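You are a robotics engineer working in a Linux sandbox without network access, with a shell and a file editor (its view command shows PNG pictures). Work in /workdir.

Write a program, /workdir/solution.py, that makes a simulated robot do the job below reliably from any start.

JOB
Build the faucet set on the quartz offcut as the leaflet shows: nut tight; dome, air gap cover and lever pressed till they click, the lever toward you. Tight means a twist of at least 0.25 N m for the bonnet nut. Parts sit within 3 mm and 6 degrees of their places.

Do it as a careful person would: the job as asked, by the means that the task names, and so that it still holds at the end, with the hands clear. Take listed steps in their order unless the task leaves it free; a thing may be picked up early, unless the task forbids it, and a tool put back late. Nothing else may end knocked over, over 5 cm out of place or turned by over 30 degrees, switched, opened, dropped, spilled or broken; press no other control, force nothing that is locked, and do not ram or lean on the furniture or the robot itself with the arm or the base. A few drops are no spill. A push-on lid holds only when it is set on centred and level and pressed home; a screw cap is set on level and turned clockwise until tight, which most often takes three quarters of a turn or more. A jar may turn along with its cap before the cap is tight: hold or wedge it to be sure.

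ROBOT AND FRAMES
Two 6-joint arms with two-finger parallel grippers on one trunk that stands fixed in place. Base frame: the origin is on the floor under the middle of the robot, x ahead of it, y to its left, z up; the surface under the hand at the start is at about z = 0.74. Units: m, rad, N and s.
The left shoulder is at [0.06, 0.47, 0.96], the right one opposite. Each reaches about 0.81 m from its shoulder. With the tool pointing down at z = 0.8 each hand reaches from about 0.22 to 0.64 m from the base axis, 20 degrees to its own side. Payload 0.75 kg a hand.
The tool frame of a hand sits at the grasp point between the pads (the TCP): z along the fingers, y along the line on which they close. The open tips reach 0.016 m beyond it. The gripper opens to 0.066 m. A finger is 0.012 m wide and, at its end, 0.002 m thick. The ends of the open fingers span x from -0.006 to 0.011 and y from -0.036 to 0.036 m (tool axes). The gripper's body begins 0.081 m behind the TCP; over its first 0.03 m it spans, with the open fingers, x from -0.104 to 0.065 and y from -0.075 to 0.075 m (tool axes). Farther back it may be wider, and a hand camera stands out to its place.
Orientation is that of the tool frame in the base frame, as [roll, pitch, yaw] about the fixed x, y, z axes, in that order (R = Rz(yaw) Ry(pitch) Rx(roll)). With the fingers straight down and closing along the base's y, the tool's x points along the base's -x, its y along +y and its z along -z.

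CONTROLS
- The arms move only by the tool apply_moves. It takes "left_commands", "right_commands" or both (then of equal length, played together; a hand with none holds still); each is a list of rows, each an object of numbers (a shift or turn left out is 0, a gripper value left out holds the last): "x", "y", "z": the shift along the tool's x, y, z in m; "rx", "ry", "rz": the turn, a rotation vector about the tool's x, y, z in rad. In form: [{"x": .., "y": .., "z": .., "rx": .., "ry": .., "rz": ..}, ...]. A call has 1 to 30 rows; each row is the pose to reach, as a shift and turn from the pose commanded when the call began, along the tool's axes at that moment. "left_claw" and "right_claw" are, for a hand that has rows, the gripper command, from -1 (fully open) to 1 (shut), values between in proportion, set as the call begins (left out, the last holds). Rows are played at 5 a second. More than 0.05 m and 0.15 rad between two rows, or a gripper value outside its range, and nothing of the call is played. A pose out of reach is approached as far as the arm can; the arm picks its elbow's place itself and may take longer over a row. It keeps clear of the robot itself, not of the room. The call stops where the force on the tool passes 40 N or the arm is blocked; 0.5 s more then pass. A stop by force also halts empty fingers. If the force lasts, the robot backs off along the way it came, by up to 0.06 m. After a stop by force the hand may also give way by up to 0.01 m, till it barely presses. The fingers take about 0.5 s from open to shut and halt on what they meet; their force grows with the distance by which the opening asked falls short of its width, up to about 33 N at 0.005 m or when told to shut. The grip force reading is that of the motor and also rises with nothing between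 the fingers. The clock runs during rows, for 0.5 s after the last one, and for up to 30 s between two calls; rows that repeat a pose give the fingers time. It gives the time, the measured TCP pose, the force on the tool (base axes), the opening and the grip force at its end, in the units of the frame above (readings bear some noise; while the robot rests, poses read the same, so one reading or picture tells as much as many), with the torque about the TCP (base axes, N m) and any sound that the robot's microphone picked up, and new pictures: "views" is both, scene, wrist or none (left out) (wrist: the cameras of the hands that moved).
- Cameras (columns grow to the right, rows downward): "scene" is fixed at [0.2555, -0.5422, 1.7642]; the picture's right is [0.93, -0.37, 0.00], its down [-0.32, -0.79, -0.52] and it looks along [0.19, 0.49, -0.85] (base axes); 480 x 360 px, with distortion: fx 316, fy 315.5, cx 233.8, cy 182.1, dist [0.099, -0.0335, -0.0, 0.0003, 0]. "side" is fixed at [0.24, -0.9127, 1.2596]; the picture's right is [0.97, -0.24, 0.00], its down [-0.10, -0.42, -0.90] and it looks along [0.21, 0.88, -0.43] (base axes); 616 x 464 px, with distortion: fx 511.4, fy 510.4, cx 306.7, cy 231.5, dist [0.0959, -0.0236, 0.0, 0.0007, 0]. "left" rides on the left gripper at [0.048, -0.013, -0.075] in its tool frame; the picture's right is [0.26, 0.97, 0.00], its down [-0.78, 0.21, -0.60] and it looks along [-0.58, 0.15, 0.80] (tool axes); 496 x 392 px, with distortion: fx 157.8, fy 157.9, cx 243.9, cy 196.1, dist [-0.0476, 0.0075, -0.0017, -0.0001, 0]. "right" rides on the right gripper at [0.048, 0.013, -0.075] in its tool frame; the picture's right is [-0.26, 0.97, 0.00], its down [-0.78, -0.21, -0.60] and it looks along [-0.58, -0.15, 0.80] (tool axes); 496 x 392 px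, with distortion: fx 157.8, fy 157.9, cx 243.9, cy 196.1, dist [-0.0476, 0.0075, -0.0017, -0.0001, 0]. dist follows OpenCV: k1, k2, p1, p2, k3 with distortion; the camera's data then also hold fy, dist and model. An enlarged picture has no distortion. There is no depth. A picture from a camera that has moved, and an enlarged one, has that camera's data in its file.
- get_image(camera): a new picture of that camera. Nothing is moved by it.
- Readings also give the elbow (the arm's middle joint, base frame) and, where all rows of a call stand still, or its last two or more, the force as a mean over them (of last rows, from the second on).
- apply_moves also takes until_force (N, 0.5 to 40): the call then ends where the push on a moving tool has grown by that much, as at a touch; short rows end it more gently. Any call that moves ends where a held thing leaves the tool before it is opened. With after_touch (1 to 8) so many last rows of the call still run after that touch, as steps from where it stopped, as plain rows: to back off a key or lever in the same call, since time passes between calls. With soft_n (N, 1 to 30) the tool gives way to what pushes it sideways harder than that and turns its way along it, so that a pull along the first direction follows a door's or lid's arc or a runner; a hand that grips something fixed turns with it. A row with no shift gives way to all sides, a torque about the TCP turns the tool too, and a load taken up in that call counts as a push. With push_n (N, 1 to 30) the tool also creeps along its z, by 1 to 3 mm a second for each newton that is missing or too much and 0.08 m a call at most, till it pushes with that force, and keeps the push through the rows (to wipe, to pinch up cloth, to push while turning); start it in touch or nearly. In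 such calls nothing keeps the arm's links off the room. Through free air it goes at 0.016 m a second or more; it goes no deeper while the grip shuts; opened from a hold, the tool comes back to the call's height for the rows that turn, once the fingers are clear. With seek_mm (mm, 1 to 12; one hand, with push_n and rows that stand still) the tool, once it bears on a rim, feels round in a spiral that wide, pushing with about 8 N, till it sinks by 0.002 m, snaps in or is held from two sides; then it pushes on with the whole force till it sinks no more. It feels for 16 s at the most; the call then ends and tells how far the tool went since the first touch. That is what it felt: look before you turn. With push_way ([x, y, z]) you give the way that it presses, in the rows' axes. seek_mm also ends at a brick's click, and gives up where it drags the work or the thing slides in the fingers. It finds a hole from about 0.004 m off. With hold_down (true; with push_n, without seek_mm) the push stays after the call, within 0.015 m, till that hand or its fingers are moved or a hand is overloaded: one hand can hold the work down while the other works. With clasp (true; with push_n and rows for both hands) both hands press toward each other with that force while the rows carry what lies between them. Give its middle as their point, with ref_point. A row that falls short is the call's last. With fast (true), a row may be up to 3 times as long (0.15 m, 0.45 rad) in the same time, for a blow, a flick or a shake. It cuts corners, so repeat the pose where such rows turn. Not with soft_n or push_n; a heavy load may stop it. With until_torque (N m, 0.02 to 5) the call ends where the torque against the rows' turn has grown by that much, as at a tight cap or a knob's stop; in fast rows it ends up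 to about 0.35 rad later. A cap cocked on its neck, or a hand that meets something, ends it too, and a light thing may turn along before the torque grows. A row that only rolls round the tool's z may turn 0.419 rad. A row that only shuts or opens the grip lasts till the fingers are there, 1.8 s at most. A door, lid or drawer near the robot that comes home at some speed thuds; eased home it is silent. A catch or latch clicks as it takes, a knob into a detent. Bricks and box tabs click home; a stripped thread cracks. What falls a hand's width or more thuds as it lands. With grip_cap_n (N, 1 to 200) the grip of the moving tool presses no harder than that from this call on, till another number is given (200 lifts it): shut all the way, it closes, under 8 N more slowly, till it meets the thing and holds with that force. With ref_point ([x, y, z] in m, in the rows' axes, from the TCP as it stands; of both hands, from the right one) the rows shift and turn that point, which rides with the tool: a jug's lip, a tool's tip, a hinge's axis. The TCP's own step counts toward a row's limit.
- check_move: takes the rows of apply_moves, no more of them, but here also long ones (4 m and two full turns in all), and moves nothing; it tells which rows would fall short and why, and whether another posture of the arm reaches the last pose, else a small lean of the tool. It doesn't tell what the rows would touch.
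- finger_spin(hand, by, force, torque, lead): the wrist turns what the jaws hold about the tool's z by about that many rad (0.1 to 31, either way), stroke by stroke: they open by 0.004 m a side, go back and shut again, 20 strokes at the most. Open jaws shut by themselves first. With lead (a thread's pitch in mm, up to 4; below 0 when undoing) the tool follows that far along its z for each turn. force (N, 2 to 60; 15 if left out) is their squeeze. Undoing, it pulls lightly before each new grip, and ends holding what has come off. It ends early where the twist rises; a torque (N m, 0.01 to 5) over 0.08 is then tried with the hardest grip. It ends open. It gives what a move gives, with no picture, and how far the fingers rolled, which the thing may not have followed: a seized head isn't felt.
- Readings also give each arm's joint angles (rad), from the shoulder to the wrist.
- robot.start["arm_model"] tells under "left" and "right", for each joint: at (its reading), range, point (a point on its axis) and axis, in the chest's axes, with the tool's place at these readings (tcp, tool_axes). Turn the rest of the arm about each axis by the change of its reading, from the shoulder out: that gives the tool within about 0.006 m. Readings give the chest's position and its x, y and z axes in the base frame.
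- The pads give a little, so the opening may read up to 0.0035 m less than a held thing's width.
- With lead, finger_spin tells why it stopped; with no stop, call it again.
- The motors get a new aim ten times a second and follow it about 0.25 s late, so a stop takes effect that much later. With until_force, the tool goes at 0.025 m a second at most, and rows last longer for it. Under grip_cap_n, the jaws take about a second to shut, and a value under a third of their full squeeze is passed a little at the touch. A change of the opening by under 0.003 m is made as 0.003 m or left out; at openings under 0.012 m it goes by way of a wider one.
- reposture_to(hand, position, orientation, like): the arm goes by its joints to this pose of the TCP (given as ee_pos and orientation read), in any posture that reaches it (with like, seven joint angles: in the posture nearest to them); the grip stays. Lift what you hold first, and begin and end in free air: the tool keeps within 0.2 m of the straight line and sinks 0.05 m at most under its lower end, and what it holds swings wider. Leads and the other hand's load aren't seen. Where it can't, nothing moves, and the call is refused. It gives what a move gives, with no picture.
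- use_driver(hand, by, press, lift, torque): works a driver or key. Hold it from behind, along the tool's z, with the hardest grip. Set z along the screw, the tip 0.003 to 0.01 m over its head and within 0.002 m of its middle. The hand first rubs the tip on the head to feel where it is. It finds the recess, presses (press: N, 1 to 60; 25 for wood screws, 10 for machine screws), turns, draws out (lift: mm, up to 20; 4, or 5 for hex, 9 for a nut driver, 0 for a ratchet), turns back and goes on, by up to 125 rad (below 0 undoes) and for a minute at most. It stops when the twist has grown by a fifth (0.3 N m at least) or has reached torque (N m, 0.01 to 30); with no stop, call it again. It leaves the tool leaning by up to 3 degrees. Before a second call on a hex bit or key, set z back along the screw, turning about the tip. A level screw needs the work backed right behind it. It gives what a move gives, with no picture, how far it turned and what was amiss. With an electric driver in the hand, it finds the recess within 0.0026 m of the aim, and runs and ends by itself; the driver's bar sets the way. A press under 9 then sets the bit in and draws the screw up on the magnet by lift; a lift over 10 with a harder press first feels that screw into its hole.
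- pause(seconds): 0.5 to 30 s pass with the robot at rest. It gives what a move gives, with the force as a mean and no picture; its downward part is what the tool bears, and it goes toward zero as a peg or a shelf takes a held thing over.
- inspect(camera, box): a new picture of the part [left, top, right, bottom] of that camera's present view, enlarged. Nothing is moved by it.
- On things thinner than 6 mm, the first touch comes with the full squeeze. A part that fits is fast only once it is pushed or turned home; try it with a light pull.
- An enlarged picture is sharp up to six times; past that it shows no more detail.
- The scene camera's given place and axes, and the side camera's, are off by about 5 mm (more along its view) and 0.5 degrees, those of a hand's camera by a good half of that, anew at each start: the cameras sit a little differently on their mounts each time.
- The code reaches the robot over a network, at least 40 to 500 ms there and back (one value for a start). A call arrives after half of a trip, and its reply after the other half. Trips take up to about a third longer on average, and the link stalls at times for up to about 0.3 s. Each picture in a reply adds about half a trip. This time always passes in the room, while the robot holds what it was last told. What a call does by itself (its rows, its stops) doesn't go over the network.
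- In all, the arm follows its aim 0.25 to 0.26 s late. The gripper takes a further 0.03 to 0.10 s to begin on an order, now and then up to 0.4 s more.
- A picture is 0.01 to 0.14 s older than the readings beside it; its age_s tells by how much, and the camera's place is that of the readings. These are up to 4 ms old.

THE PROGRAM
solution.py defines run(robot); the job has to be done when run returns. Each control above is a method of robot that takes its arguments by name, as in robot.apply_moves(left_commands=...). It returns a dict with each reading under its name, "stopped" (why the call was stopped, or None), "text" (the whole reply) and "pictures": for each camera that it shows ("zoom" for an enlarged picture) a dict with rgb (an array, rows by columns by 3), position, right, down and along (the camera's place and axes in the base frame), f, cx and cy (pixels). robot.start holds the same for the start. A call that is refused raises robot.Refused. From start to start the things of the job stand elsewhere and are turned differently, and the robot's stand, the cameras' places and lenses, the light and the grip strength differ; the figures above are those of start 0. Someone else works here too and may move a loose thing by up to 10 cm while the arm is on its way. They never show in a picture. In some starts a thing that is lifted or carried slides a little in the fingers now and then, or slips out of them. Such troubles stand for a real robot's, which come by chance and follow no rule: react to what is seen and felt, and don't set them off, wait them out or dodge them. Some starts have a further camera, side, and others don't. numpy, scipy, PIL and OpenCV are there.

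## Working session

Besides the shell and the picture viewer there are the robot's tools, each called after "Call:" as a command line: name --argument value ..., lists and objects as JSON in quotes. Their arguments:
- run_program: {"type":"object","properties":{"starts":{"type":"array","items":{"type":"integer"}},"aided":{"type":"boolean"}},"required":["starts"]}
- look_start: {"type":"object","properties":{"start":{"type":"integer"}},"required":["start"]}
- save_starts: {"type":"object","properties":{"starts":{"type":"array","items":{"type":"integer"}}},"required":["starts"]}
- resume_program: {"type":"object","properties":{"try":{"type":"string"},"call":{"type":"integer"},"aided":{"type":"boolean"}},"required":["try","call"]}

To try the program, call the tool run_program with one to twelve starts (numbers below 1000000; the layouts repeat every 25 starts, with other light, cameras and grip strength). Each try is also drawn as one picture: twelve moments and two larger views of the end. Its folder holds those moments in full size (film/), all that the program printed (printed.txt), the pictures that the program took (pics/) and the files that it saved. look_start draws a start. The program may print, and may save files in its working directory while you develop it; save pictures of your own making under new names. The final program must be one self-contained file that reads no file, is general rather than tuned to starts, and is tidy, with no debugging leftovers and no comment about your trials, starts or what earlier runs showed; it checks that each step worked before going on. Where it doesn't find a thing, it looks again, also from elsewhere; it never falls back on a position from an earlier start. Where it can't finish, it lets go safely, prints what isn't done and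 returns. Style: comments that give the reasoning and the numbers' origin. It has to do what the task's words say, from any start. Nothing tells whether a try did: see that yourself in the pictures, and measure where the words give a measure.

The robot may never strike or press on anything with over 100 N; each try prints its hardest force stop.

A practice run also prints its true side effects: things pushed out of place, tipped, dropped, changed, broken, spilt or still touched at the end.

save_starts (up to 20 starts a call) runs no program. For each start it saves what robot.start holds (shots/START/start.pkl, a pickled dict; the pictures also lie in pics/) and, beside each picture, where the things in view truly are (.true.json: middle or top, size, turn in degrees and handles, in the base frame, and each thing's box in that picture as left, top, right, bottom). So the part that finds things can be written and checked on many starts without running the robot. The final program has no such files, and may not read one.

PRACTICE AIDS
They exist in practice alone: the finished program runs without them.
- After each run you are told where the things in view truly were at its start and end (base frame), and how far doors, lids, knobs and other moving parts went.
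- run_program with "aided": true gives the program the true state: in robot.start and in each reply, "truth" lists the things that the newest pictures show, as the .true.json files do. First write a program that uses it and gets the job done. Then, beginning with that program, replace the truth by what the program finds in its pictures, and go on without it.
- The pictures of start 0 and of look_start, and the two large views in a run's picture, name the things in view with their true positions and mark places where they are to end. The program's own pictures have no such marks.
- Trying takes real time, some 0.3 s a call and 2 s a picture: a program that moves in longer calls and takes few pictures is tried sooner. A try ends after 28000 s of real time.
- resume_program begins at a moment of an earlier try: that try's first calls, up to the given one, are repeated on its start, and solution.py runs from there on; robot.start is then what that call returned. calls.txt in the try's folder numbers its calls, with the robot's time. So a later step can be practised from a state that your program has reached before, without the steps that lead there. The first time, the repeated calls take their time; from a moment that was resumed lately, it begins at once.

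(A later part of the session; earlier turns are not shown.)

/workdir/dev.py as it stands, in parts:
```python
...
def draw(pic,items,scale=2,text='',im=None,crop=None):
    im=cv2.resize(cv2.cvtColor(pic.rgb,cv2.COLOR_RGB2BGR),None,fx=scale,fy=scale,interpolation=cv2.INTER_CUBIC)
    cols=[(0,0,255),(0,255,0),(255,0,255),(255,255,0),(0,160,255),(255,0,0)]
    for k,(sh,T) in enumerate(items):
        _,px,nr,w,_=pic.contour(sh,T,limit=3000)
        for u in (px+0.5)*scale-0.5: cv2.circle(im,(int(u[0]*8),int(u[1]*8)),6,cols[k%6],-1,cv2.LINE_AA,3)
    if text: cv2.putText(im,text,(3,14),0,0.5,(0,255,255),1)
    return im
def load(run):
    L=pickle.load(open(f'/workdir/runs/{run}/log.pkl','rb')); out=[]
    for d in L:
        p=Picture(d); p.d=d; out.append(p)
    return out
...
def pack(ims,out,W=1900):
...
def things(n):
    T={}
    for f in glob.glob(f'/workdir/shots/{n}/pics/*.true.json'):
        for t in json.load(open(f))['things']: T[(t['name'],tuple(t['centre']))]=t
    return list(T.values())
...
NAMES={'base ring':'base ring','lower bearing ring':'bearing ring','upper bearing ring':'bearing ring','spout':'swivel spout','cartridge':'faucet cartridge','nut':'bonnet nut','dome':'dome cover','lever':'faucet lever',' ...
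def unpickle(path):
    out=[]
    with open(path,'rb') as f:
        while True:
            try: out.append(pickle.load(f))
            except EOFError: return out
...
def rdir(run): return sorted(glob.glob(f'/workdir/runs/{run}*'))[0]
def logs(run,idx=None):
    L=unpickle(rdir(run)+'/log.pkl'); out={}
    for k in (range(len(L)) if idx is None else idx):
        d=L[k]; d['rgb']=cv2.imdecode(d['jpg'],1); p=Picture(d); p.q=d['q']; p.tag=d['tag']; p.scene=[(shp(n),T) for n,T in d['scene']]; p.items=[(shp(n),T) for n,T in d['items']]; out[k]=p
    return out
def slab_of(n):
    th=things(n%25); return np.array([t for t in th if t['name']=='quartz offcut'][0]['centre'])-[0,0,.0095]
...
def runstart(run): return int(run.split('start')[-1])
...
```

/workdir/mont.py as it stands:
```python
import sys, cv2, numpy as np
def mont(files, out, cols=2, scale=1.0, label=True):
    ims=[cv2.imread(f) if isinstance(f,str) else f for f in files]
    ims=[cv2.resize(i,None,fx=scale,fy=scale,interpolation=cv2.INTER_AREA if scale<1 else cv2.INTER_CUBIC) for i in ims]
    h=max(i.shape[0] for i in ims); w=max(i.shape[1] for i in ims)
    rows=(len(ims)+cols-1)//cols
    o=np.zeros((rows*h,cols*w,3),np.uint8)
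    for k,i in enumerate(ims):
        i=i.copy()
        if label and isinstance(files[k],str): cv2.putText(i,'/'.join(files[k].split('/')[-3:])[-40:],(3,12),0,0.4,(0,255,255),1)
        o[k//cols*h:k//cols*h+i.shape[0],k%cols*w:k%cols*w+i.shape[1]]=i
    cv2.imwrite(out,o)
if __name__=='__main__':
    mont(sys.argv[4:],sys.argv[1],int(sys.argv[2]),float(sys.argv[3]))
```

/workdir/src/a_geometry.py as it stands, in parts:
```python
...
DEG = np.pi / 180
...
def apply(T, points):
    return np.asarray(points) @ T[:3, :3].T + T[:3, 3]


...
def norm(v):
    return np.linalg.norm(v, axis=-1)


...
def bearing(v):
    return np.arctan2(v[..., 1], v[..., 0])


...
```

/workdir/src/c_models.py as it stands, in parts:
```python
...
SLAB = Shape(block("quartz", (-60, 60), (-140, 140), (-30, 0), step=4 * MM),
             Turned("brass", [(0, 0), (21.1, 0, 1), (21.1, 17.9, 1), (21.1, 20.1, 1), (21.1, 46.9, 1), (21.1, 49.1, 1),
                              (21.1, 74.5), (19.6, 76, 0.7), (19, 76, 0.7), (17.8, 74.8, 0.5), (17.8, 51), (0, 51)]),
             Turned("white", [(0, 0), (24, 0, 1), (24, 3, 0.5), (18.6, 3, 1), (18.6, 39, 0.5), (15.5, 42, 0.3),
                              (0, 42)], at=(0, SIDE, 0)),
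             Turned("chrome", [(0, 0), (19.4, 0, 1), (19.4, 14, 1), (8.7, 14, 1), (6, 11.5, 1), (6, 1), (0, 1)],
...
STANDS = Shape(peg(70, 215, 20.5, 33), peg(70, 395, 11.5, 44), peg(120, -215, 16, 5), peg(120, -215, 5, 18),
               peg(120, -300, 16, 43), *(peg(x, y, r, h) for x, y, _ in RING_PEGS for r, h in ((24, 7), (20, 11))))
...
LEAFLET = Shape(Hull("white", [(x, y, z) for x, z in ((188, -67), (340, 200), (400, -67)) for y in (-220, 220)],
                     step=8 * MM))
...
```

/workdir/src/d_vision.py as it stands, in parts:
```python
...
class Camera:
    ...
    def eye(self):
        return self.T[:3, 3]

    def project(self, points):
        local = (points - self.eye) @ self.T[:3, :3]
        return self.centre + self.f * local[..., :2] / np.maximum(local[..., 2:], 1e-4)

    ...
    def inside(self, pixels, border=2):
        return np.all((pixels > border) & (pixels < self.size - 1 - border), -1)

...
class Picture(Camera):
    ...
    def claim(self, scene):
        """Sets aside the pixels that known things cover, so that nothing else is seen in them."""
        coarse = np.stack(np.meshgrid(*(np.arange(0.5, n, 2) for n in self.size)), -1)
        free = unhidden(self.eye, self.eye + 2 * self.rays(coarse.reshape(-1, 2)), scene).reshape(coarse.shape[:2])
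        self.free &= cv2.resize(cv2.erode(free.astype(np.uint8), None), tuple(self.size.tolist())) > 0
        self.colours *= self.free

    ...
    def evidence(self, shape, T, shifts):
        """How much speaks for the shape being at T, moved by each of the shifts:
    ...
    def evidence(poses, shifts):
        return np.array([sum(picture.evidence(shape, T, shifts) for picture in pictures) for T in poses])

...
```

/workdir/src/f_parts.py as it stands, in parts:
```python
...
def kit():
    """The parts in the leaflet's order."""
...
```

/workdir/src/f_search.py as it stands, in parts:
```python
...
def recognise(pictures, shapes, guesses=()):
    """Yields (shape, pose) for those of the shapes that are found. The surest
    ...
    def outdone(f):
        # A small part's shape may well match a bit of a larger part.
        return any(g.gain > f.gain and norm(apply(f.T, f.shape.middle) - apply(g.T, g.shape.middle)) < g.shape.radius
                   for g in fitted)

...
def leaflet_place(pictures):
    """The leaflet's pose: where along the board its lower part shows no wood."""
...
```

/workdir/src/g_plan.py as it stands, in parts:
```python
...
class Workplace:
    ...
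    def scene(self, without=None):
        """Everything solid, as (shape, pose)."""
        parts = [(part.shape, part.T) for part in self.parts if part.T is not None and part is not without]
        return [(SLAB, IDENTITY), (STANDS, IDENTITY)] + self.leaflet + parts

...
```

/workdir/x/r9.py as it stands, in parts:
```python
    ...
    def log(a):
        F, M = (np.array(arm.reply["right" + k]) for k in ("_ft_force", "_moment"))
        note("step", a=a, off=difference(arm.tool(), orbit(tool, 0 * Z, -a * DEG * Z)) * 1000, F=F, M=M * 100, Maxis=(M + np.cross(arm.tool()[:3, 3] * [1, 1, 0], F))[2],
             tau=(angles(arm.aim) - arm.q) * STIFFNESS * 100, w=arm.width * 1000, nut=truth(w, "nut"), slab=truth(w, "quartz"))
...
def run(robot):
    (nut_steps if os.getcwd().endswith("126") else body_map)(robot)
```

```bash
            if arm.clicks == clicks and not arm.reply["stopped"]:
                arm.bear(-force * Z)
                note("press", N=force, z=arm.tool()[2, 3] * 1000, F=np.array(arm.reply[arm.side + "_ft_force"]), w=arm.width * 1000)
        arm.bear()

    def press(self, part):
        """Presses on a part's top with the fingertips, harder than a pinch can."""
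        arm, grasp, _ = self.sweep(part, part.presses, 0)
        clicks = arm.clicks
        self.approach(arm, part, grasp)
        arm.follow([arm.joints(raised(part.T @ grasp.pose, -6 * MM))], speed=0.02, rest=1)
        self.bear_down(arm, (8, 16, 24, 30, 36, 50), clicks)
        part.fast = arm.clicks > clicks
        self.rise(arm, 0.03)

    @staticmethod
    def arc(arm, part, grasp, start, end):
        """Readings along the way of a grasp as the part turns about its axis."""
        turns = np.linspace(start, end, 2 + int(abs(end - start) / (8 * DEG)))[1:]
        return arm.joints(part.T @ pose(R=spin(Z, turns)) @ grasp.pose)

    def tighten(self, nut):
        """Screws the nut down by strokes round its axis.

        The slab is loose, and a hand that went on turning a tight nut would
        drag it along. So the strokes are made with a light grip, which slips
        at about 0.4 N m, till the nut sinks no more.
        """
        arm, grasp, turn = self.sweep(nut, nut.handles, -150 * DEG)
        note("sweep", arm=arm.side, turn=turn / DEG, tilt=np.arccos(-grasp.pose[2, 2]) / DEG)
        yaw, before = bearing(nut.T[:3, 0]), np.inf
        self.approach(arm, nut, grasp)
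        for _ in range(int(7 * 2 * np.pi / -turn)):
            # Seen from one posture, the height repeats to 0.05 mm.
            self.measure(nut, [arm.look(nut.T[:3, 3], 0.065)])
            nut.T = pose(nut.T[2, 3] * Z, spin(Z, yaw))
            sunk, before = before - nut.T[2, 3], nut.T[2, 3]
            if sunk < 0.3 * PITCH * -turn / (2 * np.pi):
                nut.fast = self.withstands(arm, nut, grasp, turn)
                if nut.fast:
                    break
            arm.settle(nut.T @ grasp.pose, 1.5 * MM, 3)
            self.shut(arm, nut, grasp, 8)
            arm.follow(self.arc(arm, nut, grasp, 0, turn), speed=0.13, force=-2 * Z, rest=1)
            note("stroke", z=before * 1000, M=arm.reply[arm.side + "_moment"][2], off=difference(arm.tool(), nut.T @ pose(R=spin(Z, turn)) @ grasp.pose) * 1000)
            arm.follow([arm.q], opening=WIDEST, rest=1)
            arm.follow(self.arc(arm, nut, grasp, turn, 0), rest=1)
        self.rise(arm, 0.06)

    def withstands(self, arm, nut, grasp, turn):
        """Twists the nut with the hardest grip, following it as it yields. Returns
        whether it stood still under 0.6 N m, which leaves the 0.25 N m asked for
        after the joints' friction has had its share."""
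        # Shoulder and elbow have the most friction: this is done where they needn't move.
        turns = np.linspace(0, turn, 16)
        q = arm.joints(nut.T @ pose(R=spin(Z, turns)) @ grasp.pose)
        k = np.abs(np.diff(q, axis=0)[:, 1:3]).sum(1).argmin()
        way = np.clip((q[k + 1] - q[k]) / (turns[0] - turns[1]) / 0.2, -1, 1)
        arm.follow(self.arc(arm, nut, grasp, 0, turns[k]), rest=1)
        arm.settle(nut.T @ pose(R=spin(Z, turns[k])) @ grasp.pose, 1.5 * MM, 3)
        self.shut(arm, nut, grasp)
        yaws = []
        while len(yaws) < 15 and not (len(yaws) > 3 and abs(wrap(yaws[-1] - yaws[-3])) < 0.15 * DEG):
            arm.bear(twist=-0.6 * Z, way=way)
            yaws.append(bearing(arm.tool()[:3, 1]))
            note("twist", yaw=yaws[-1] / DEG, F=np.array(arm.reply[arm.side + "_ft_force"]), M=np.array(arm.reply[arm.side + "_moment"]) * 100, at=arm.tool()[:3, 3] * 1000, nut=truth(self, "nut"), slab=truth(self, "quartz"))
        arm.bear()
        arm.set_grip(WIDEST, 2)
        arm.follow(self.arc(arm, nut, grasp, turns[k], 0), rest=1)
        return len(yaws) < 15

    def swivel(self, part):
        """Turns a mounted part till its front faces the robot."""
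        for _ in range(6):
            if abs(bearing(part.T[:3, 0])) < 2.5 * DEG:
                return
            arm, grasp, turn = self.sweep(part, part.handles, -bearing(part.T[:3, 0]))
            note("swivel", arm=arm.side, turn=turn / DEG)
            self.approach(arm, part, grasp)
            self.shut(arm, part, grasp, 12)
            arm.follow(self.arc(arm, part, grasp, 0, turn), speed=0.08, rest=1)
            part.T = part.T @ pose(R=spin(Z, turn))
            arm.settle(part.T @ grasp.pose, 1.5 * MM, 3)
            arm.set_grip(grasp.opening, 2)
            self.rise(arm, 0.03)
            self.measure(part)
        raise Trouble(f"the {part.name} doesn't stay turned toward the robot")

    def fasten(self, part):
        """Finishes a part that is on its post. Returns False if it has to be taken off and set on anew."""
        def within(height):
            return part.T[2, 3] < part.seat[2, 3] + height and part.T[2, 2] > np.cos(5 * DEG)

        self.measure(part)
        if part.shape is NUT and within(2.5 * MM):
            self.tighten(part)
            self.measure(part)
            if not part.fast or part.T[2, 3] > NUT_HOME + 2 * MM:
                raise Trouble("the nut isn't tight")
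        elif part.presses and not part.fast and within(8 * MM):
            self.press(part)
            self.measure(part)
        if not (part.fast if part.presses else within(2.5 * MM)):
            return False
        if part.facing == "swivels":
            self.swivel(part)
        part.T = pose(NUT_HOME * Z if part.shape is NUT else part.seat[:3, 3], spin(Z, bearing(part.T[:3, 0])))
        part.mounted = True
        return True

    def recover(self):
        """Takes all force off, and lifts the hands clear of what they were at."""
        for arm in self.arms:
            if not arm.parked:
                arm.follow([arm.q], rest=1, may_stop=True)
                part, rise = self.held if arm is self.holder else None, 0.04
                if part:
                    part.T = arm.tool() @ self.hold
                    if arm.width > self.grasp.width / 2:
                        self.grasp = self.grasp._replace(width=arm.width)
                        rise = part.lift if part.on_post(part.T) else 0.01
                    else:
                        self.held, part.T = None, part.T if part.on_post(part.T) else dropped(part.shape, part.T)
                elif arm.grip == 0 and arm.width > 2 * MM:
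                    arm.set_grip(min(arm.width + 0.014, WIDEST), may_stop=True)
                self.rise(arm, rise, may_stop=True)
                with suppress(self.robot.Refused):
                    arm.synchronise()

    def lay_aside(self):
        """Sets the held part down just as it hangs in the fingers."""
        arm, part = self.holder, self.held
        part.T = arm.tool() @ self.hold
        spots = np.unique([apply(T, part.shape.middle).round(3) for T in self.stagings(part)], axis=0)
        sites = np.array([dropped(part.shape, moved(orbit(part.T, part.middle, yaw * Z), spot - part.middle))
                          for spot in spots for yaw in YAWS])
        tools, cloud = sites @ inverse(self.hold), self.cloud(part)
        tools = raised(tools, np.maximum(-self.headroom(arm, tools), 0))
        tree, cost = cKDTree(cloud), awkwardness(arm.joints(tools)) + 20 * tools[:, 2, 3]
        for k in np.argsort(cost)[:np.isfinite(cost).sum()]:
            if min(self.room(arm, tools[k], cloud), tree.query(apply(sites[k], part.shape.cloud))[0].min()) > 10 * MM:
                return self.put(sites[k])
        raise Trouble(f"there is no place to put the {part.name} down")

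    def mount(self, part):
        """Brings a part to its seat and fastens it, starting over after any trouble."""
        shunned, tries, reason = [], 0, f"the {part.name} doesn't go home"
        for _ in range(14):
            try:
                if not self.held:
                    if part.T is None or not part.on_post(part.T):
                        self.locate(part)
                    elif self.fasten(part):
                        return
                    leg = self.plan(part, shunned, part.sure)
                    if leg is None:
                        raise Trouble(f"no grip brings the {part.name} to its seat")
                    shunned.append((leg.arm, part.T @ leg.grasp.pose))
                    self.pick(leg.arm, part, leg.grasp)
                    tries = 0
                self.sight_held()
                # A grip that has failed twice, or on a cartridge whose key wasn't seen, is given up.
                leg = self.plan(part, direct=part.sure and tries < 2)
                tries += 1
                if leg is None or tries > 4:
                    self.lay_aside()
                elif leg.final:
                    self.insert(leg.site)
                else:
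                    self.put(leg.site)
            except (Trouble, self.robot.Refused) as trouble:
                note("TROUBLE", what=trouble)
                reason = str(trouble)
                self.recover()
        raise Trouble(reason)

    def prepare(self):
        """Calibrates both arms and finds the parts."""
        left, right = self.arms
        for arm in self.arms:
            arm.assume(pose([0.55, 0, 0.74 - TABLE_TOP * MM]))
            arm.synchronise()
            arm.find_tips()
        self.find_slab(right)
        self.calibrate(right)
        left.assume(right.root @ inverse(right.base))
        self.calibrate(left)
        self.survey()

    def review(self):
        """Later steps may have brushed against what swivels."""
        for part in self.parts:
            if part.facing == "swivels":
                self.mount(part)

    def withdraw(self):
        """Puts down what is held and draws both arms back."""
        for step in [self.lay_aside] * bool(self.held) + [partial(self.travel, arm, PARKED) for arm in self.arms if not arm.parked]:
            try:
                step()
            except (Trouble, self.robot.Refused) as trouble:
                print("While withdrawing:", trouble)
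                self.recover()
E
cat > src/j_run.py <<'E'


def run(robot):
    hands = Hands(robot)
    try:
        hands.prepare()
        for part in hands.parts:
            hands.mount(part)
        hands.review()
        print("The faucet set is built.")
    except (Trouble, robot.Refused) as trouble:
        print(f"Stopped: {trouble}.")
        print("Not done:", ", ".join(part.name for part in hands.parts if not part.mounted) or "the last check")
    hands.withdraw()
E
python3 - <<'E'
def sub(f,a,b,n=1):
    s=open(f).read(); assert s.count(a)>=1,(f,a); open(f,'w').write(s.replace(a,b) if n==0 else s.replace(a,b,n))
import os; os.chdir('/workdir')
sub('src/a_geometry.py','from functools import cached_property, lru_cache','from contextlib import suppress\nfrom functools import cached_property, lru_cache, partial')
sub('src/f_parts.py','self.T, self.sure, self.mounted, self.clicked = None, False, False, False','''# Its pose; whether that is certain; whether it has clicked or is tight; whether it is finished.
        self.T, self.sure, self.fast, self.mounted = None, False, False, False''')
sub('src/f_parts.py','and T[2, 3] > self.seat[2, 3] - 0.01','and T[2, 3] > self.seat[2, 3] - 0.012')
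sub('src/f_parts.py','(0, SIDE, 3), 42','(0, SIDE, 1.5), 42')
sub('src/g_plan.py','class Workplace:','''# A carry: by which arm and grasp, where to, and whether that is the seat.
Leg = namedtuple("Leg", "arm grasp site final")


class Workplace:''')
sub('src/g_plan.py','''        """The first leg (arm, grasp, where to, whether that is the seat) of the
        cheapest way to the seat, with up to two stops for a new grip. A part in
        the hand starts out with the grip as it is."""''','''        """The first leg of the cheapest way to the seat, if there is one with up to
        two stops for a new grip. A part in the hand starts out with the grip as it is."""''')
sub('src/g_plan.py','''        if leg is None:
            raise Trouble(f"no grip brings the {part.name} to its seat")
        return leg''','        return leg')
sub('src/g_plan.py','(self.arms[a], grasps[g], sites[s], s in final)','Leg(self.arms[a], grasps[g], sites[s], s in final)')
sub('x/dbg.py','"clicked"','"fast"')
E
cat t3.py; bash both.sh t2.py 01 | cut -c1-230
```

```text
from dev import *
import resource,os
def fake(run):
    st=pickle.load(open(rdir(run)+'/cp_survey.pkl','rb')); r=FakeRobot(0); r.start=st['start']; w=Hands(r)
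    for a,d in zip(w.arms,st['arms']): a.__dict__.update(d)
    found=pickle.load(open(rdir(run)+'/found.pkl','rb')); left=list(w.parts)
    for n,T in found:
        sh=[p.shape for p in w.parts if p.name==n][0]; p=[p for p in left if p.shape is sh][0]; p.T=T; left.remove(p)
    if not os.path.exists(rdir(run)+'/leaf.pkl'):
        L=logs(run); pics=[p for p in L.values() if 'survey' in p.tag]
        for p in pics: p.scene+=[(SLAB,np.eye(4))]; p.claim(p.scene)
        pickle.dump(leaflet_place(pics),open(rdir(run)+'/leaf.pkl','wb'))
    w.leaflet=[(LEAFLET,pickle.load(open(rdir(run)+'/leaf.pkl','rb')))]
    return w
import dev
LEGS=[]
def note(tag,picture=None,items=(),**v):
    if 'plan' in tag: LEGS.append(v['legs'])
dev.note=note
if __name__=='__main__':
  for run in RUNS:
    if str(runstart(run)) not in sys.argv[1:]: continue
    w=fake(run); print(run)
    for p in w.parts:
        t=time.time(); s=''
        try:
          for leg in range(4):
            LEGS.clear(); arm,grasp,site,final=w.plan(p); first=LEGS[-1]
            w.held,w.hold,w.grasp,w.holder=p,inverse(grasp.pose),grasp,arm; arm.q=arm.joints(raised(p.T@grasp.pose,p.lift))
            _,_,site,final=w.plan(p); w.held=None; p.T=site
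            if leg==0 and (len(first)>1 or first[0][6]+first[0][7]>2.6 or first[0][5]!=0 and p.facing): s+=str(first).replace('np.float64','')
            if final: break
          p.mounted=True
          if p.shape is NUT: p.T=raised(p.T,-0.007); a,g,turn=w.sweep(p,p.handles,-150*DEG); s+=f' sweep {a.side} {turn/DEG:.0f} tilt {np.arccos(-g.pose[2,2])/DEG:.0f}'
          if p.presses: a,g,turn=w.sweep(p,p.presses,0)
          if p.facing=='swivels':
            
            for _ in range(4):
                y=bearing(p.T[:3,0]); a,g,turn=w.sweep(p,p.handles,-y if abs(y)>0.01 else 0.1)
                if abs(y)<0.01: break
                s+=f' swivel {turn/DEG:.0f}'; p.T=p.T@pose(R=spin(Z,turn))
        except Trouble as e: s+=f' TROUBLE {e}'; w.held=None; p.T=p.seat; p.mounted=True
        if s or leg: print(f'  {p.name} legs={leg+1} {time.time()-t:.0f}s',s,flush=True)
    print('  MB',resource.getrusage(0).ru_maxrss//1000)
100 70s 305MB 10 -25 ring d3 t1 | ring d4 t4 | nut d1 t2 | cover d1 t0 | dome d2 t3 | ring d3 t0 | lever d3 t3 y-0 | spout d4 t0 y-0 | cartr d1 t1 y1 | pump d3 t-1
101 61s 306MB 10 -10 ring d3 t2 | nut d1 t1 | ring d2 t3 | lever d1 t0 y1 | cover d2 t1 | cartr d3 t1 y11 | ring d3 t1 | spout d4 t1 y-1 | dome d1 t-4 | pump d2 t3
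103 59s 325MB 10 -25 ring d1 t1 | ring d1 t2 | ring d1 t0 | nut d1 t-1 | cartr d2 t1 y0 | cover d2 t1 | lever d3 t1 y1 | dome d2 t2 | spout d4 t-1 y-0 | pump d4 t2
104 69s 330MB 10 -25 ring d1 t0 | nut d1 t1 | ring d1 t3 | ring d1 t0 | cartr d1 t-1 | cover d2 t1 | spout d2 t1 y0 | lever d3 t0 y-0 | dome d2 t6 | pump d1 t3
106 68s 332MB 10 -25 ring d2 t1 | ring d1 t3 | nut d2 t2 | ring d2 t0 | cover d3 t1 | spout d2 t1 y1 | dome d5 t2 | lever d3 t2 y-1 | cartr d3 t-4 | pump d6 t-0
108 65s 336MB 10 -105 ring d1 t1 | ring d2 t2 | nut d1 t0 | ring d2 t0 | cartr d1 t-0 | pump d3 t2 | cover d1 t0 | lever d2 t-1 y0 | spout d3 t0 y3 | dome d12 t6 !!!
109 70s 307MB 10 -25 ring d2 t1 | nut d2 t-0 | ring d1 t4 | cartr d2 t0 y-2 | cover d0 t0 | ring d1 t1 | dome d1 t3 | pump d3 t3 | lever d2 t1 y-0 | spout d4 t0 y0
110 66s 321MB 10 -5 ring d1 t1 | ring d2 t4 | nut d2 t-1 | ring d1 t2 | lever d2 t-0 y0 | spout d1 t1 y-0 | cartr d1 t1 y2 | dome d1 t3 | pump d3 t1 | cover d7 t3
112 59s 321MB 10 -25 ring d1 t1 | ring d0 t1 | nut d0 t-1 | ring d0 t1 | cartr d1 t0 | cover d3 t1 | spout d1 t-1 y-0 | lever d2 t-1 y0 | pump d2 t2 | dome d1 t-3
113 64s 328MB 10 -25 ring d2 t1 | ring d2 t4 | nut d2 t1 | lever d2 t1 y0 | ring d1 t0 | dome d2 t3 | cartr d1 t0 y-1 | cover d538 t86 !!! | pump d3 t-3 | spout d3 t0 y-0
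116 55s 328MB 10 -25 ring d2 t2 | ring d2 t1 | nut d1 t2 | ring d2 t1 | cartr d1 t1 y-7 | pump d2 t0 | spout d3 t-1 y2 | cover d5 t-6 | dome d1 t7 | lever d1 t3 y-1
119 80s 328MB 10 -25 ring d1 t2 | nut d2 t2 | ring d1 t1 | lever d1 t0 y1 | cover d2 t1 | spout d1 t-0 y-0 | ring d1 t0 | cartr d2 t1 y6 | pump d2 t-1 | dome d2 t-13 !!!
```

```bash
cd /workdir && python3 - <<'E'
def sub(f,a,b,n=1):
    s=open(f).read(); assert s.count(a)>=1,(f,a); open(f,'w').write(s.replace(a,b) if n==0 else s.replace(a,b,n))
sub('src/f_search.py','''        # A small part's shape may well match a bit of a larger part.
        return any(g.gain > f.gain and norm(apply(f.T, f.shape.middle) - apply(g.T, g.shape.middle)) < g.shape.radius
                   for g in fitted)''','''        # A bit of a part, or of a larger one, may well look very much like the part.
        return any(g.shape is f.shape or norm(apply(f.T, f.shape.middle) - apply(g.T, g.shape.middle)) < g.shape.radius
                   for g in fitted if g.gain > f.gain)''')
E
cat > t9.py <<'E'
# survey pictures of a run (first block of 'identify' pictures), recognised again offline
from dev import *
parts=kit(); N={id(p.shape):p.name for p in parts}
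def go(run):
    d=rdir(run); U=unpickle(d+"/log.pkl"); idx=[k for k,e in enumerate(U) if "identify" in e["tag"]][:16]; del U
    pics=list(logs(run,idx).values()); st=pickle.load(open(d+'/start.pkl','rb')); th=st.get('truth') or things(runstart(run)%25); S=slab_of(runstart(run))
    for p in pics: p.scene=p.scene[:1]+[(SLAB,np.eye(4))]; p.claim(p.scene)
    lf=leaflet_place(pics)
    for p in pics: p.claim([(LEAFLET,lf)]); p.scene+=[(LEAFLET,lf),(STANDS,np.eye(4))]
    t=time.time(); out=[]; res=[]
    for sh,T in recognise(pics,[p.shape for p in parts]):
        c=[x for x in th if x['name']==NAMES[N[id(sh)]]]; m=apply(T,sh.middle)+S
        if not c: out.append('?'); continue
        c=min(c,key=lambda t:norm(m-t['centre'])); dd=norm(m-c['centre'])*1000; dt=np.arccos(min(1,T[2,2]))/DEG-c['tilt']
        out.append(f"{N[id(sh)].split()[0][:4]} d{dd:.0f} t{dt:.0f}"+(' !!!' if dd>8 or abs(dt)>8 else '')); res.append((N[id(sh)],T))
    print(run[-3:],f'{time.time()-t:.0f}s',len(out),'|'.join(out),flush=True)
for r in sys.argv[1:]: go(r)
E
export OMP_NUM_THREADS=1; (timeout 560 python t9.py 015_start131 015_start135 015_start138 015_start125 015_start128 015_start129 > v/o1.txt 2>&1 & (timeout 560 python t9.py 015_start133 015_start134 015_start141 015_start144; timeout 200 python t2.py 01 113 108) > v/o2.txt 2>&1; wait); cat v/o1.txt v/o2.txt | cut -c1-200
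```

```text
131 81s 10 uppe d1 t1|uppe d2 t2|base d0 t0|nut d3 t2|air d3 t1|cart d1 t-0|spou d2 t1|dome d3 t1|leve d3 t2|soap d5 t3
135 69s 10 uppe d1 t1|uppe d2 t1|base d0 t1|nut d2 t1|cart d3 t1|dome d1 t6|spou d1 t-0|leve d12 t160 !!!|air d2 t-1|soap d3 t3
138 69s 10 uppe d1 t1|uppe d1 t1|base d1 t1|nut d2 t1|leve d2 t1|dome d2 t2|air d543 t87 !!!|cart d2 t1|spou d3 t1|soap d2 t-2
125 68s 10 uppe d2 t2|uppe d2 t1|nut d2 t1|base d2 t1|spou d2 t-0|dome d2 t3|cart d2 t1|air d2 t0|leve d2 t2|soap d3 t-0
128 51s 10 uppe d1 t1|uppe d1 t1|nut d0 t1|base d1 t1|cart d2 t1|air d1 t1|dome d0 t4|spou d3 t-1|leve d1 t-0|soap d3 t2
129 65s 10 uppe d2 t1|uppe d2 t2|nut d1 t0|base d1 t1|air d2 t1|cart d1 t-0|spou d3 t1|dome d1 t3|soap d1 t2|leve d4 t103 !!!
133 74s 10 uppe d2 t2|uppe d2 t0|nut d1 t-1|base d1 t1|cart d1 t-1|air d2 t1|spou d3 t-0|leve d9 t156 !!!|dome d11 t8 !!!|soap d2 t0
134 73s 10 uppe d1 t1|uppe d1 t1|nut d1 t-0|cart d1 t1|air d2 t1|dome d0 t3|base d1 t1|spou d1 t-0|leve d1 t-0|soap d3 t1
141 76s 10 uppe d3 t1|uppe d2 t2|nut d1 t0|cart d0 t0|base d3 t2|dome d1 t5|spou d5 t1|soap d2 t1|air d3 t-3|leve d1 t2
144 63s 10 uppe d1 t1|base d0 t1|nut d2 t2|leve d1 t1|spou d2 t-0|uppe d1 t1|air d2 t1|cart d1 t0|soap d3 t-1|dome d2 t-10 !!!
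108 45s 316MB 10 -105 ring d2 t2 | ring d1 t1 | nut d1 t0 | ring d2 t0 | cartr d1 t-0 | pump d3 t2 | cover d1 t0 | lever d2 t-1 y0 | spout d3 t0 y3 | dome d12 t6 !!!
113 49s 328MB 10 -25 ring d2 t4 | ring d2 t1 | nut d2 t1 | lever d2 t1 y0 | ring d1 t0 | dome d2 t3 | cartr d1 t0 y-1 | cover d538 t86 !!! | pump d3 t-3 | spout d3 t0 y-0
```

```bash
cd /workdir && grep -h "found shape=\(LEVER\|COVER\)" runs/015_start{135,129,133,138}/notes.txt | head -12 | cut -c1-150; cat > t10.py <<'E'
from dev import *
import dev
run,name=sys.argv[1],sys.argv[2]; sh=globals()[name]
d=rdir(run); U=unpickle(d+"/log.pkl"); idx=[k for k,e in enumerate(U) if "identify" in e["tag"]][:16]; del U
L=logs(run,idx); pics=list(L.values()); st=pickle.load(open(d+'/start.pkl','rb')); S=slab_of(runstart(run))
tn=[NAMES[p.name] for p in kit() if p.shape is sh][0]; t=[x for x in st['truth'] if x['name']==tn][0]; c=np.array(t['centre'])-S; print(t,c)
others=[(s,T) for s,T in pics[0].items if s is not sh]
for p in pics:
    p.scene=p.scene[:1]+[(SLAB,np.eye(4))]+others; p.claim(p.scene)
lf=leaflet_place(pics)
for p in pics: p.claim([(LEAFLET,lf)]); p.scene+=[(LEAFLET,lf),(STANDS,np.eye(4))]
ol=likeness; C=[]
def lk(views,shape,T):
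    l,a=ol(views,shape,T); ev=[v.evidence(shape,T,np.zeros((1,3)))[0] for v in views]; C.append((T,views))
    print('  at',(apply(T,shape.middle)*1000).round(),'tilt %.0f yaw %.0f like %.2f area %.0f gain %.1f'%(np.arccos(min(1,T[2,2]))/DEG,bearing(T[:3,0])/DEG,l,a*1e6,(l-.75)*np.sqrt(a)*1000),'ev %.1f'%sum(ev),np.round(ev,1)); return l,a
dev.likeness=lk
for s,T in recognise(pics,[sh]): pass
ims=[]
for P,lab in ((apply(T,sh.middle),'found'),(c,'true')):
    for p in [p for p in pics if p.inside(p.project(P))][:3]:
        u,v=(p.project(P)*2).astype(int); im=np.pad(draw(p,[(sh,T)],2),((130,130),(130,130),(0,0)))[v:v+260,u:u+260]; ims.append(im)
pack(ims,'v/%s.png'%run[-3:],1600)
E
export OMP_NUM_THREADS=1; (timeout 300 python t10.py 015_start135 LEVER > v/o1.txt 2>&1; timeout 300 python t10.py 015_start129 LEVER >> v/o1.txt 2>&1) & (timeout 300 python t10.py 015_start138 COVER > v/o2.txt 2>&1;  timeout 300 python t10.py 015_start133 LEVER >> v/o2.txt 2>&1); wait; cat v/o1.txt v/o2.txt | cut -c1-170; python3 -c "
import cv2,numpy as np
I=[cv2.imread(f'v/{n}.png') for n in (135,129,138)]; W=max(i.shape[1] for i in I)
cv2.imwrite('v/a.png',np.vstack([np.pad(i,((0,0),(0,W-i.shape[1]),(0,0))) for i in I]))"
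```

```text
[69]    found shape=LEVER like=1.12 next=[0.51 0.16 0.12 -0.74 -0.25] T=[  81.9 -214.   -32.6    2.8   -0.2]
[69]    found shape=COVER like=1.02 next=[0.39 0.53 0.61 -1.25] T=[  78.4 -476.6  -44.7   89.2   -3.3]
[70]    found shape=COVER like=1.26 next=[0.03 -0.11 -0.24 -0.89 -0.60] T=[ 116.3 -354.2  -31.1    0.9   11.1]
[70]    found shape=LEVER like=0.82 next=[0.95 -5.76 -0.26 -6.18 -1.52] T=[  58.4 -213.   -27.7   19.9 -177.8]
[70]    found shape=LEVER like=1.06 next=[-0.70 -0.19 -0.37 -0.65 -0.73] T=[  81.2 -214.2  -23.8  157.8    3.3]
[70]    found shape=COVER like=1.19 next=[-0.99 -1.23 -1.03 -0.66 -2.72] T=[ 130.1 -418.2  -30.2    1.6  -14.1]
[69]    found shape=LEVER like=1.22 next=[0.45 -0.32 0.17 -0.36 0.31] T=[  45.1 -251.2  -37.1    1.2   95.9]
[69]    found shape=COVER like=0.96 next=[0.59 0.17 -0.51 -0.59] T=[ 214.6 -277.4  -43.    86.5   72.8]
[389]    found shape=COVER like=1.16 next=[0.23 -0.01 -0.08 -0.06] T=[ 222.5 -268.2  -46.2   87.6  -77.9]
[395]    found shape=COVER like=1.16 next=[0.22 0.02 -0.31 0.02] T=[ 222.  -268.4  -45.2   87.5  -71.3]
[401]    found shape=COVER like=1.16 next=[0.22 0.01 -0.05 -0.30 0.07] T=[ 222.1 -268.3  -45.7   87.6  -65.7]
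[407]    found shape=COVER like=1.16 next=[0.25 -0.13 0.09 0.81 -0.32] T=[ 221.7 -269.   -44.8   87.4  -76.9]
{'name': 'faucet lever', 'centre': [0.605, -0.23, 0.775], 'size': [0.039, 0.117, 0.035], 'yaw': -90.0, 'tilt': 2, 'foot_top_z': [0.754, 0.795]} [ 0.08  -0.215 -0.032]
  at [  99. -232.  -59.] tilt 6 yaw 4 like 0.40 area 7634 gain -30.6 ev 11.7 [ 0.  -0.4  0.1  0.   1.   0.5  0.7  3.3  2.1  4.6]
  at [  89. -233.  -49.] tilt 163 yaw 6 like 0.32 area 6560 gain -34.6 ev 10.4 [ 0.   0.1  0.  -0.   0.7  0.1  0.5  2.9  1.7  4.4]
  at [  75. -215.  -22.] tilt 162 yaw 1 like 1.08 area 3139 gain 18.4 ev 15.9 [ 0.   0.2  0.  -0.   1.7  0.   1.7  3.8  4.8  3.8]
  at [  92. -230.  -56.] tilt 19 yaw 2 like 0.36 area 8339 gain -36.0 ev 10.4 [0.  0.5 0.  0.  0.7 0.1 0.5 2.4 1.6 4.7]
  at [  84. -231.  -54.] tilt 13 yaw -175 like 0.32 area 8281 gain -39.5 ev 5.4 [ 0.   0.2  0.  -0.   0.8  0.4 -0.3  0.7  1.   2.6]
  at [  60. -213.  -18.] tilt 158 yaw -176 like 0.64 area 4007 gain -7.3 ev 9.6 [ 0.   0.1  0.  -0.   0.5  0.   0.1  2.7  4.1  2.1]
{'name': 'faucet lever', 'centre': [0.605, -0.23, 0.775], 'size': [0.039, 0.117, 0.035], 'yaw': -90.0, 'tilt': 2, 'foot_top_z': [0.754, 0.795]} [ 0.08  -0.215 -0.032]
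  at [  84. -221.  -39.] tilt 6 yaw 11 like 0.59 area 7133 gain -13.3 ev 11.1 [0.  0.7 0.  0.  0.7 0.1 0.5 3.7 2.  3.5]
  at [  89. -234.  -50.] tilt 165 yaw 5 like 0.34 area 6354 gain -32.8 ev 9.4 [ 0.   0.2  0.  -0.   0.3  0.4  0.3  2.4  1.5  4.5]
  at [  82. -211.  -31.] tilt 161 yaw -7 like 0.76 area 3241 gain 0.7 ev 11.5 [ 0.   0.2  0.  -0.   0.9  0.   0.7  5.5  3.6  0.5]
  at [  78. -206.  -37.] tilt 176 yaw 178 like 0.56 area 4733 gain -12.9 ev 7.0 [ 0.   0.5  0.   0.1  0.5  0.  -0.2  2.8  2.   1.4]
  at [  88. -235.  -57.] tilt 29 yaw -172 like 0.38 area 5020 gain -26.3 ev 5.7 [ 0.   0.1  0.  -0.   0.4  0.3 -0.   1.7  0.8  2.5]
  at [  46. -224.  -41.] tilt 20 yaw -178 like 0.31 area 5676 gain -33.1 ev 9.1 [ 0.  -0.1  0.  -0.   0.5 -0.1  0.2  3.4  1.4  3.8]
Traceback (most recent call last):
  File "/workdir/t10.py", line 19, in <module>
    for P,lab in ((apply(T,sh.middle),'found'),(c,'true')):
                         ^
NameError: name 'T' is not defined. Did you mean: 't'?
{'name': 'air gap cover', 'centre': [0.737, -0.292, 0.762], 'size': [0.045, 0.045, 0.052], 'yaw': 90.0, 'tilt': 90, 'foot_top_z': [0.734, 0.789]} [ 0.212 -0.277 -0.045]
  at [ 215. -277.  -43.] tilt 86 yaw -68 like 0.96 area 9964 gain 20.9 ev 17.7 [0.3 0.1 0.  1.2 1.1 3.2 5.1 3.  3.6]
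  at [ 215. -277.  -44.] tilt 92 yaw -85 like 0.78 area 4544 gain 2.2 ev 15.6 [0.2 0.1 0.  1.1 1.  3.7 3.3 3.  3.2]
  at [ 215. -277.  -43.] tilt 86 yaw 11 like 0.96 area 9775 gain 21.2 ev 17.6 [0.4 0.1 0.  1.2 1.1 3.1 5.2 3.  3.5]
  at [ -66. -543.  -48.] tilt 90 yaw -65 like 0.39 area 4064 gain -22.6 ev 1.9 [ 0.  -0.1  1.5  0.5]
  at [ -87. -538.  -45.] tilt 91 yaw -159 like 0.31 area 3399 gain -25.6 ev 2.1 [0.  0.8 0.1 1.2]
  at [ -85. -532.  -42.] tilt 93 yaw -56 like 0.36 area 3646 gain -23.3 ev 1.5 [0.  0.2 0.2 1.1]
{'name': 'faucet lever', 'centre': [0.605, -0.23, 0.775], 'size': [0.039, 0.117, 0.035], 'yaw': -90.0, 'tilt': 2, 'foot_top_z': [0.754, 0.795]} [ 0.08  -0.215 -0.032]
  at [  92. -231.  -55.] tilt 13 yaw 7 like 0.36 area 9967 gain -38.8 ev 8.9 [ 0.   0.3  0.  -0.6  0.4  0.2  0.5  1.  -0.   0.6  6.4]
  at [  83. -230.  -48.] tilt 140 yaw 6 like 0.57 area 5245 gain -13.0 ev 7.3 [ 0.   0.7  0.  -0.6  0.3  0.1  0.2  0.8  0.5  0.7  4.6]
  at [  81. -214.  -24.] tilt 158 yaw 3 like 1.06 area 4157 gain 19.9 ev 21.3 [0.  0.5 0.  1.5 1.4 0.  1.4 3.5 3.1 5.9 4. ]
  at [  84. -203.  -38.] tilt 12 yaw -18 like 0.62 area 8838 gain -12.6 ev 14.3 [ 0.   0.1  0.  -0.2  1.   0.   0.9  3.1  4.6  2.9  1.9]
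  at [  83. -230.  -54.] tilt 16 yaw 11 like 0.35 area 10573 gain -40.7 ev 5.5 [ 0.   0.5  0.  -0.5  0.1  0.2  0.3  0.7  0.3  0.1  3.8]
  at [  80. -214.  -21.] tilt 175 yaw 173 like 0.69 area 8275 gain -5.3 ev 10.6 [0.  0.4 0.  0.3 0.6 0.  0.3 2.8 1.5 2.5 2.2][ WARN:0@0.017] global loadsave.cpp:275 findDecoder imread_('v/129.png'): can't open/read file: check file path/integrity
Traceback (most recent call last):
  File "<string>", line 3, in <module>
    I=[cv2.imread(f'v/{n}.png') for n in (135,129,138)]; W=max(i.shape[1] for i in I)
                                                           ~~~^^^^^^^^^^^^^^^^^^^^^^^
  File "<string>", line 3, in <genexpr>
    I=[cv2.imread(f'v/{n}.png') for n in (135,129,138)]; W=max(i.shape[1] for i in I)
                                                               ^^^^^^^
AttributeError: 'NoneType' object has no attribute 'shape'
```

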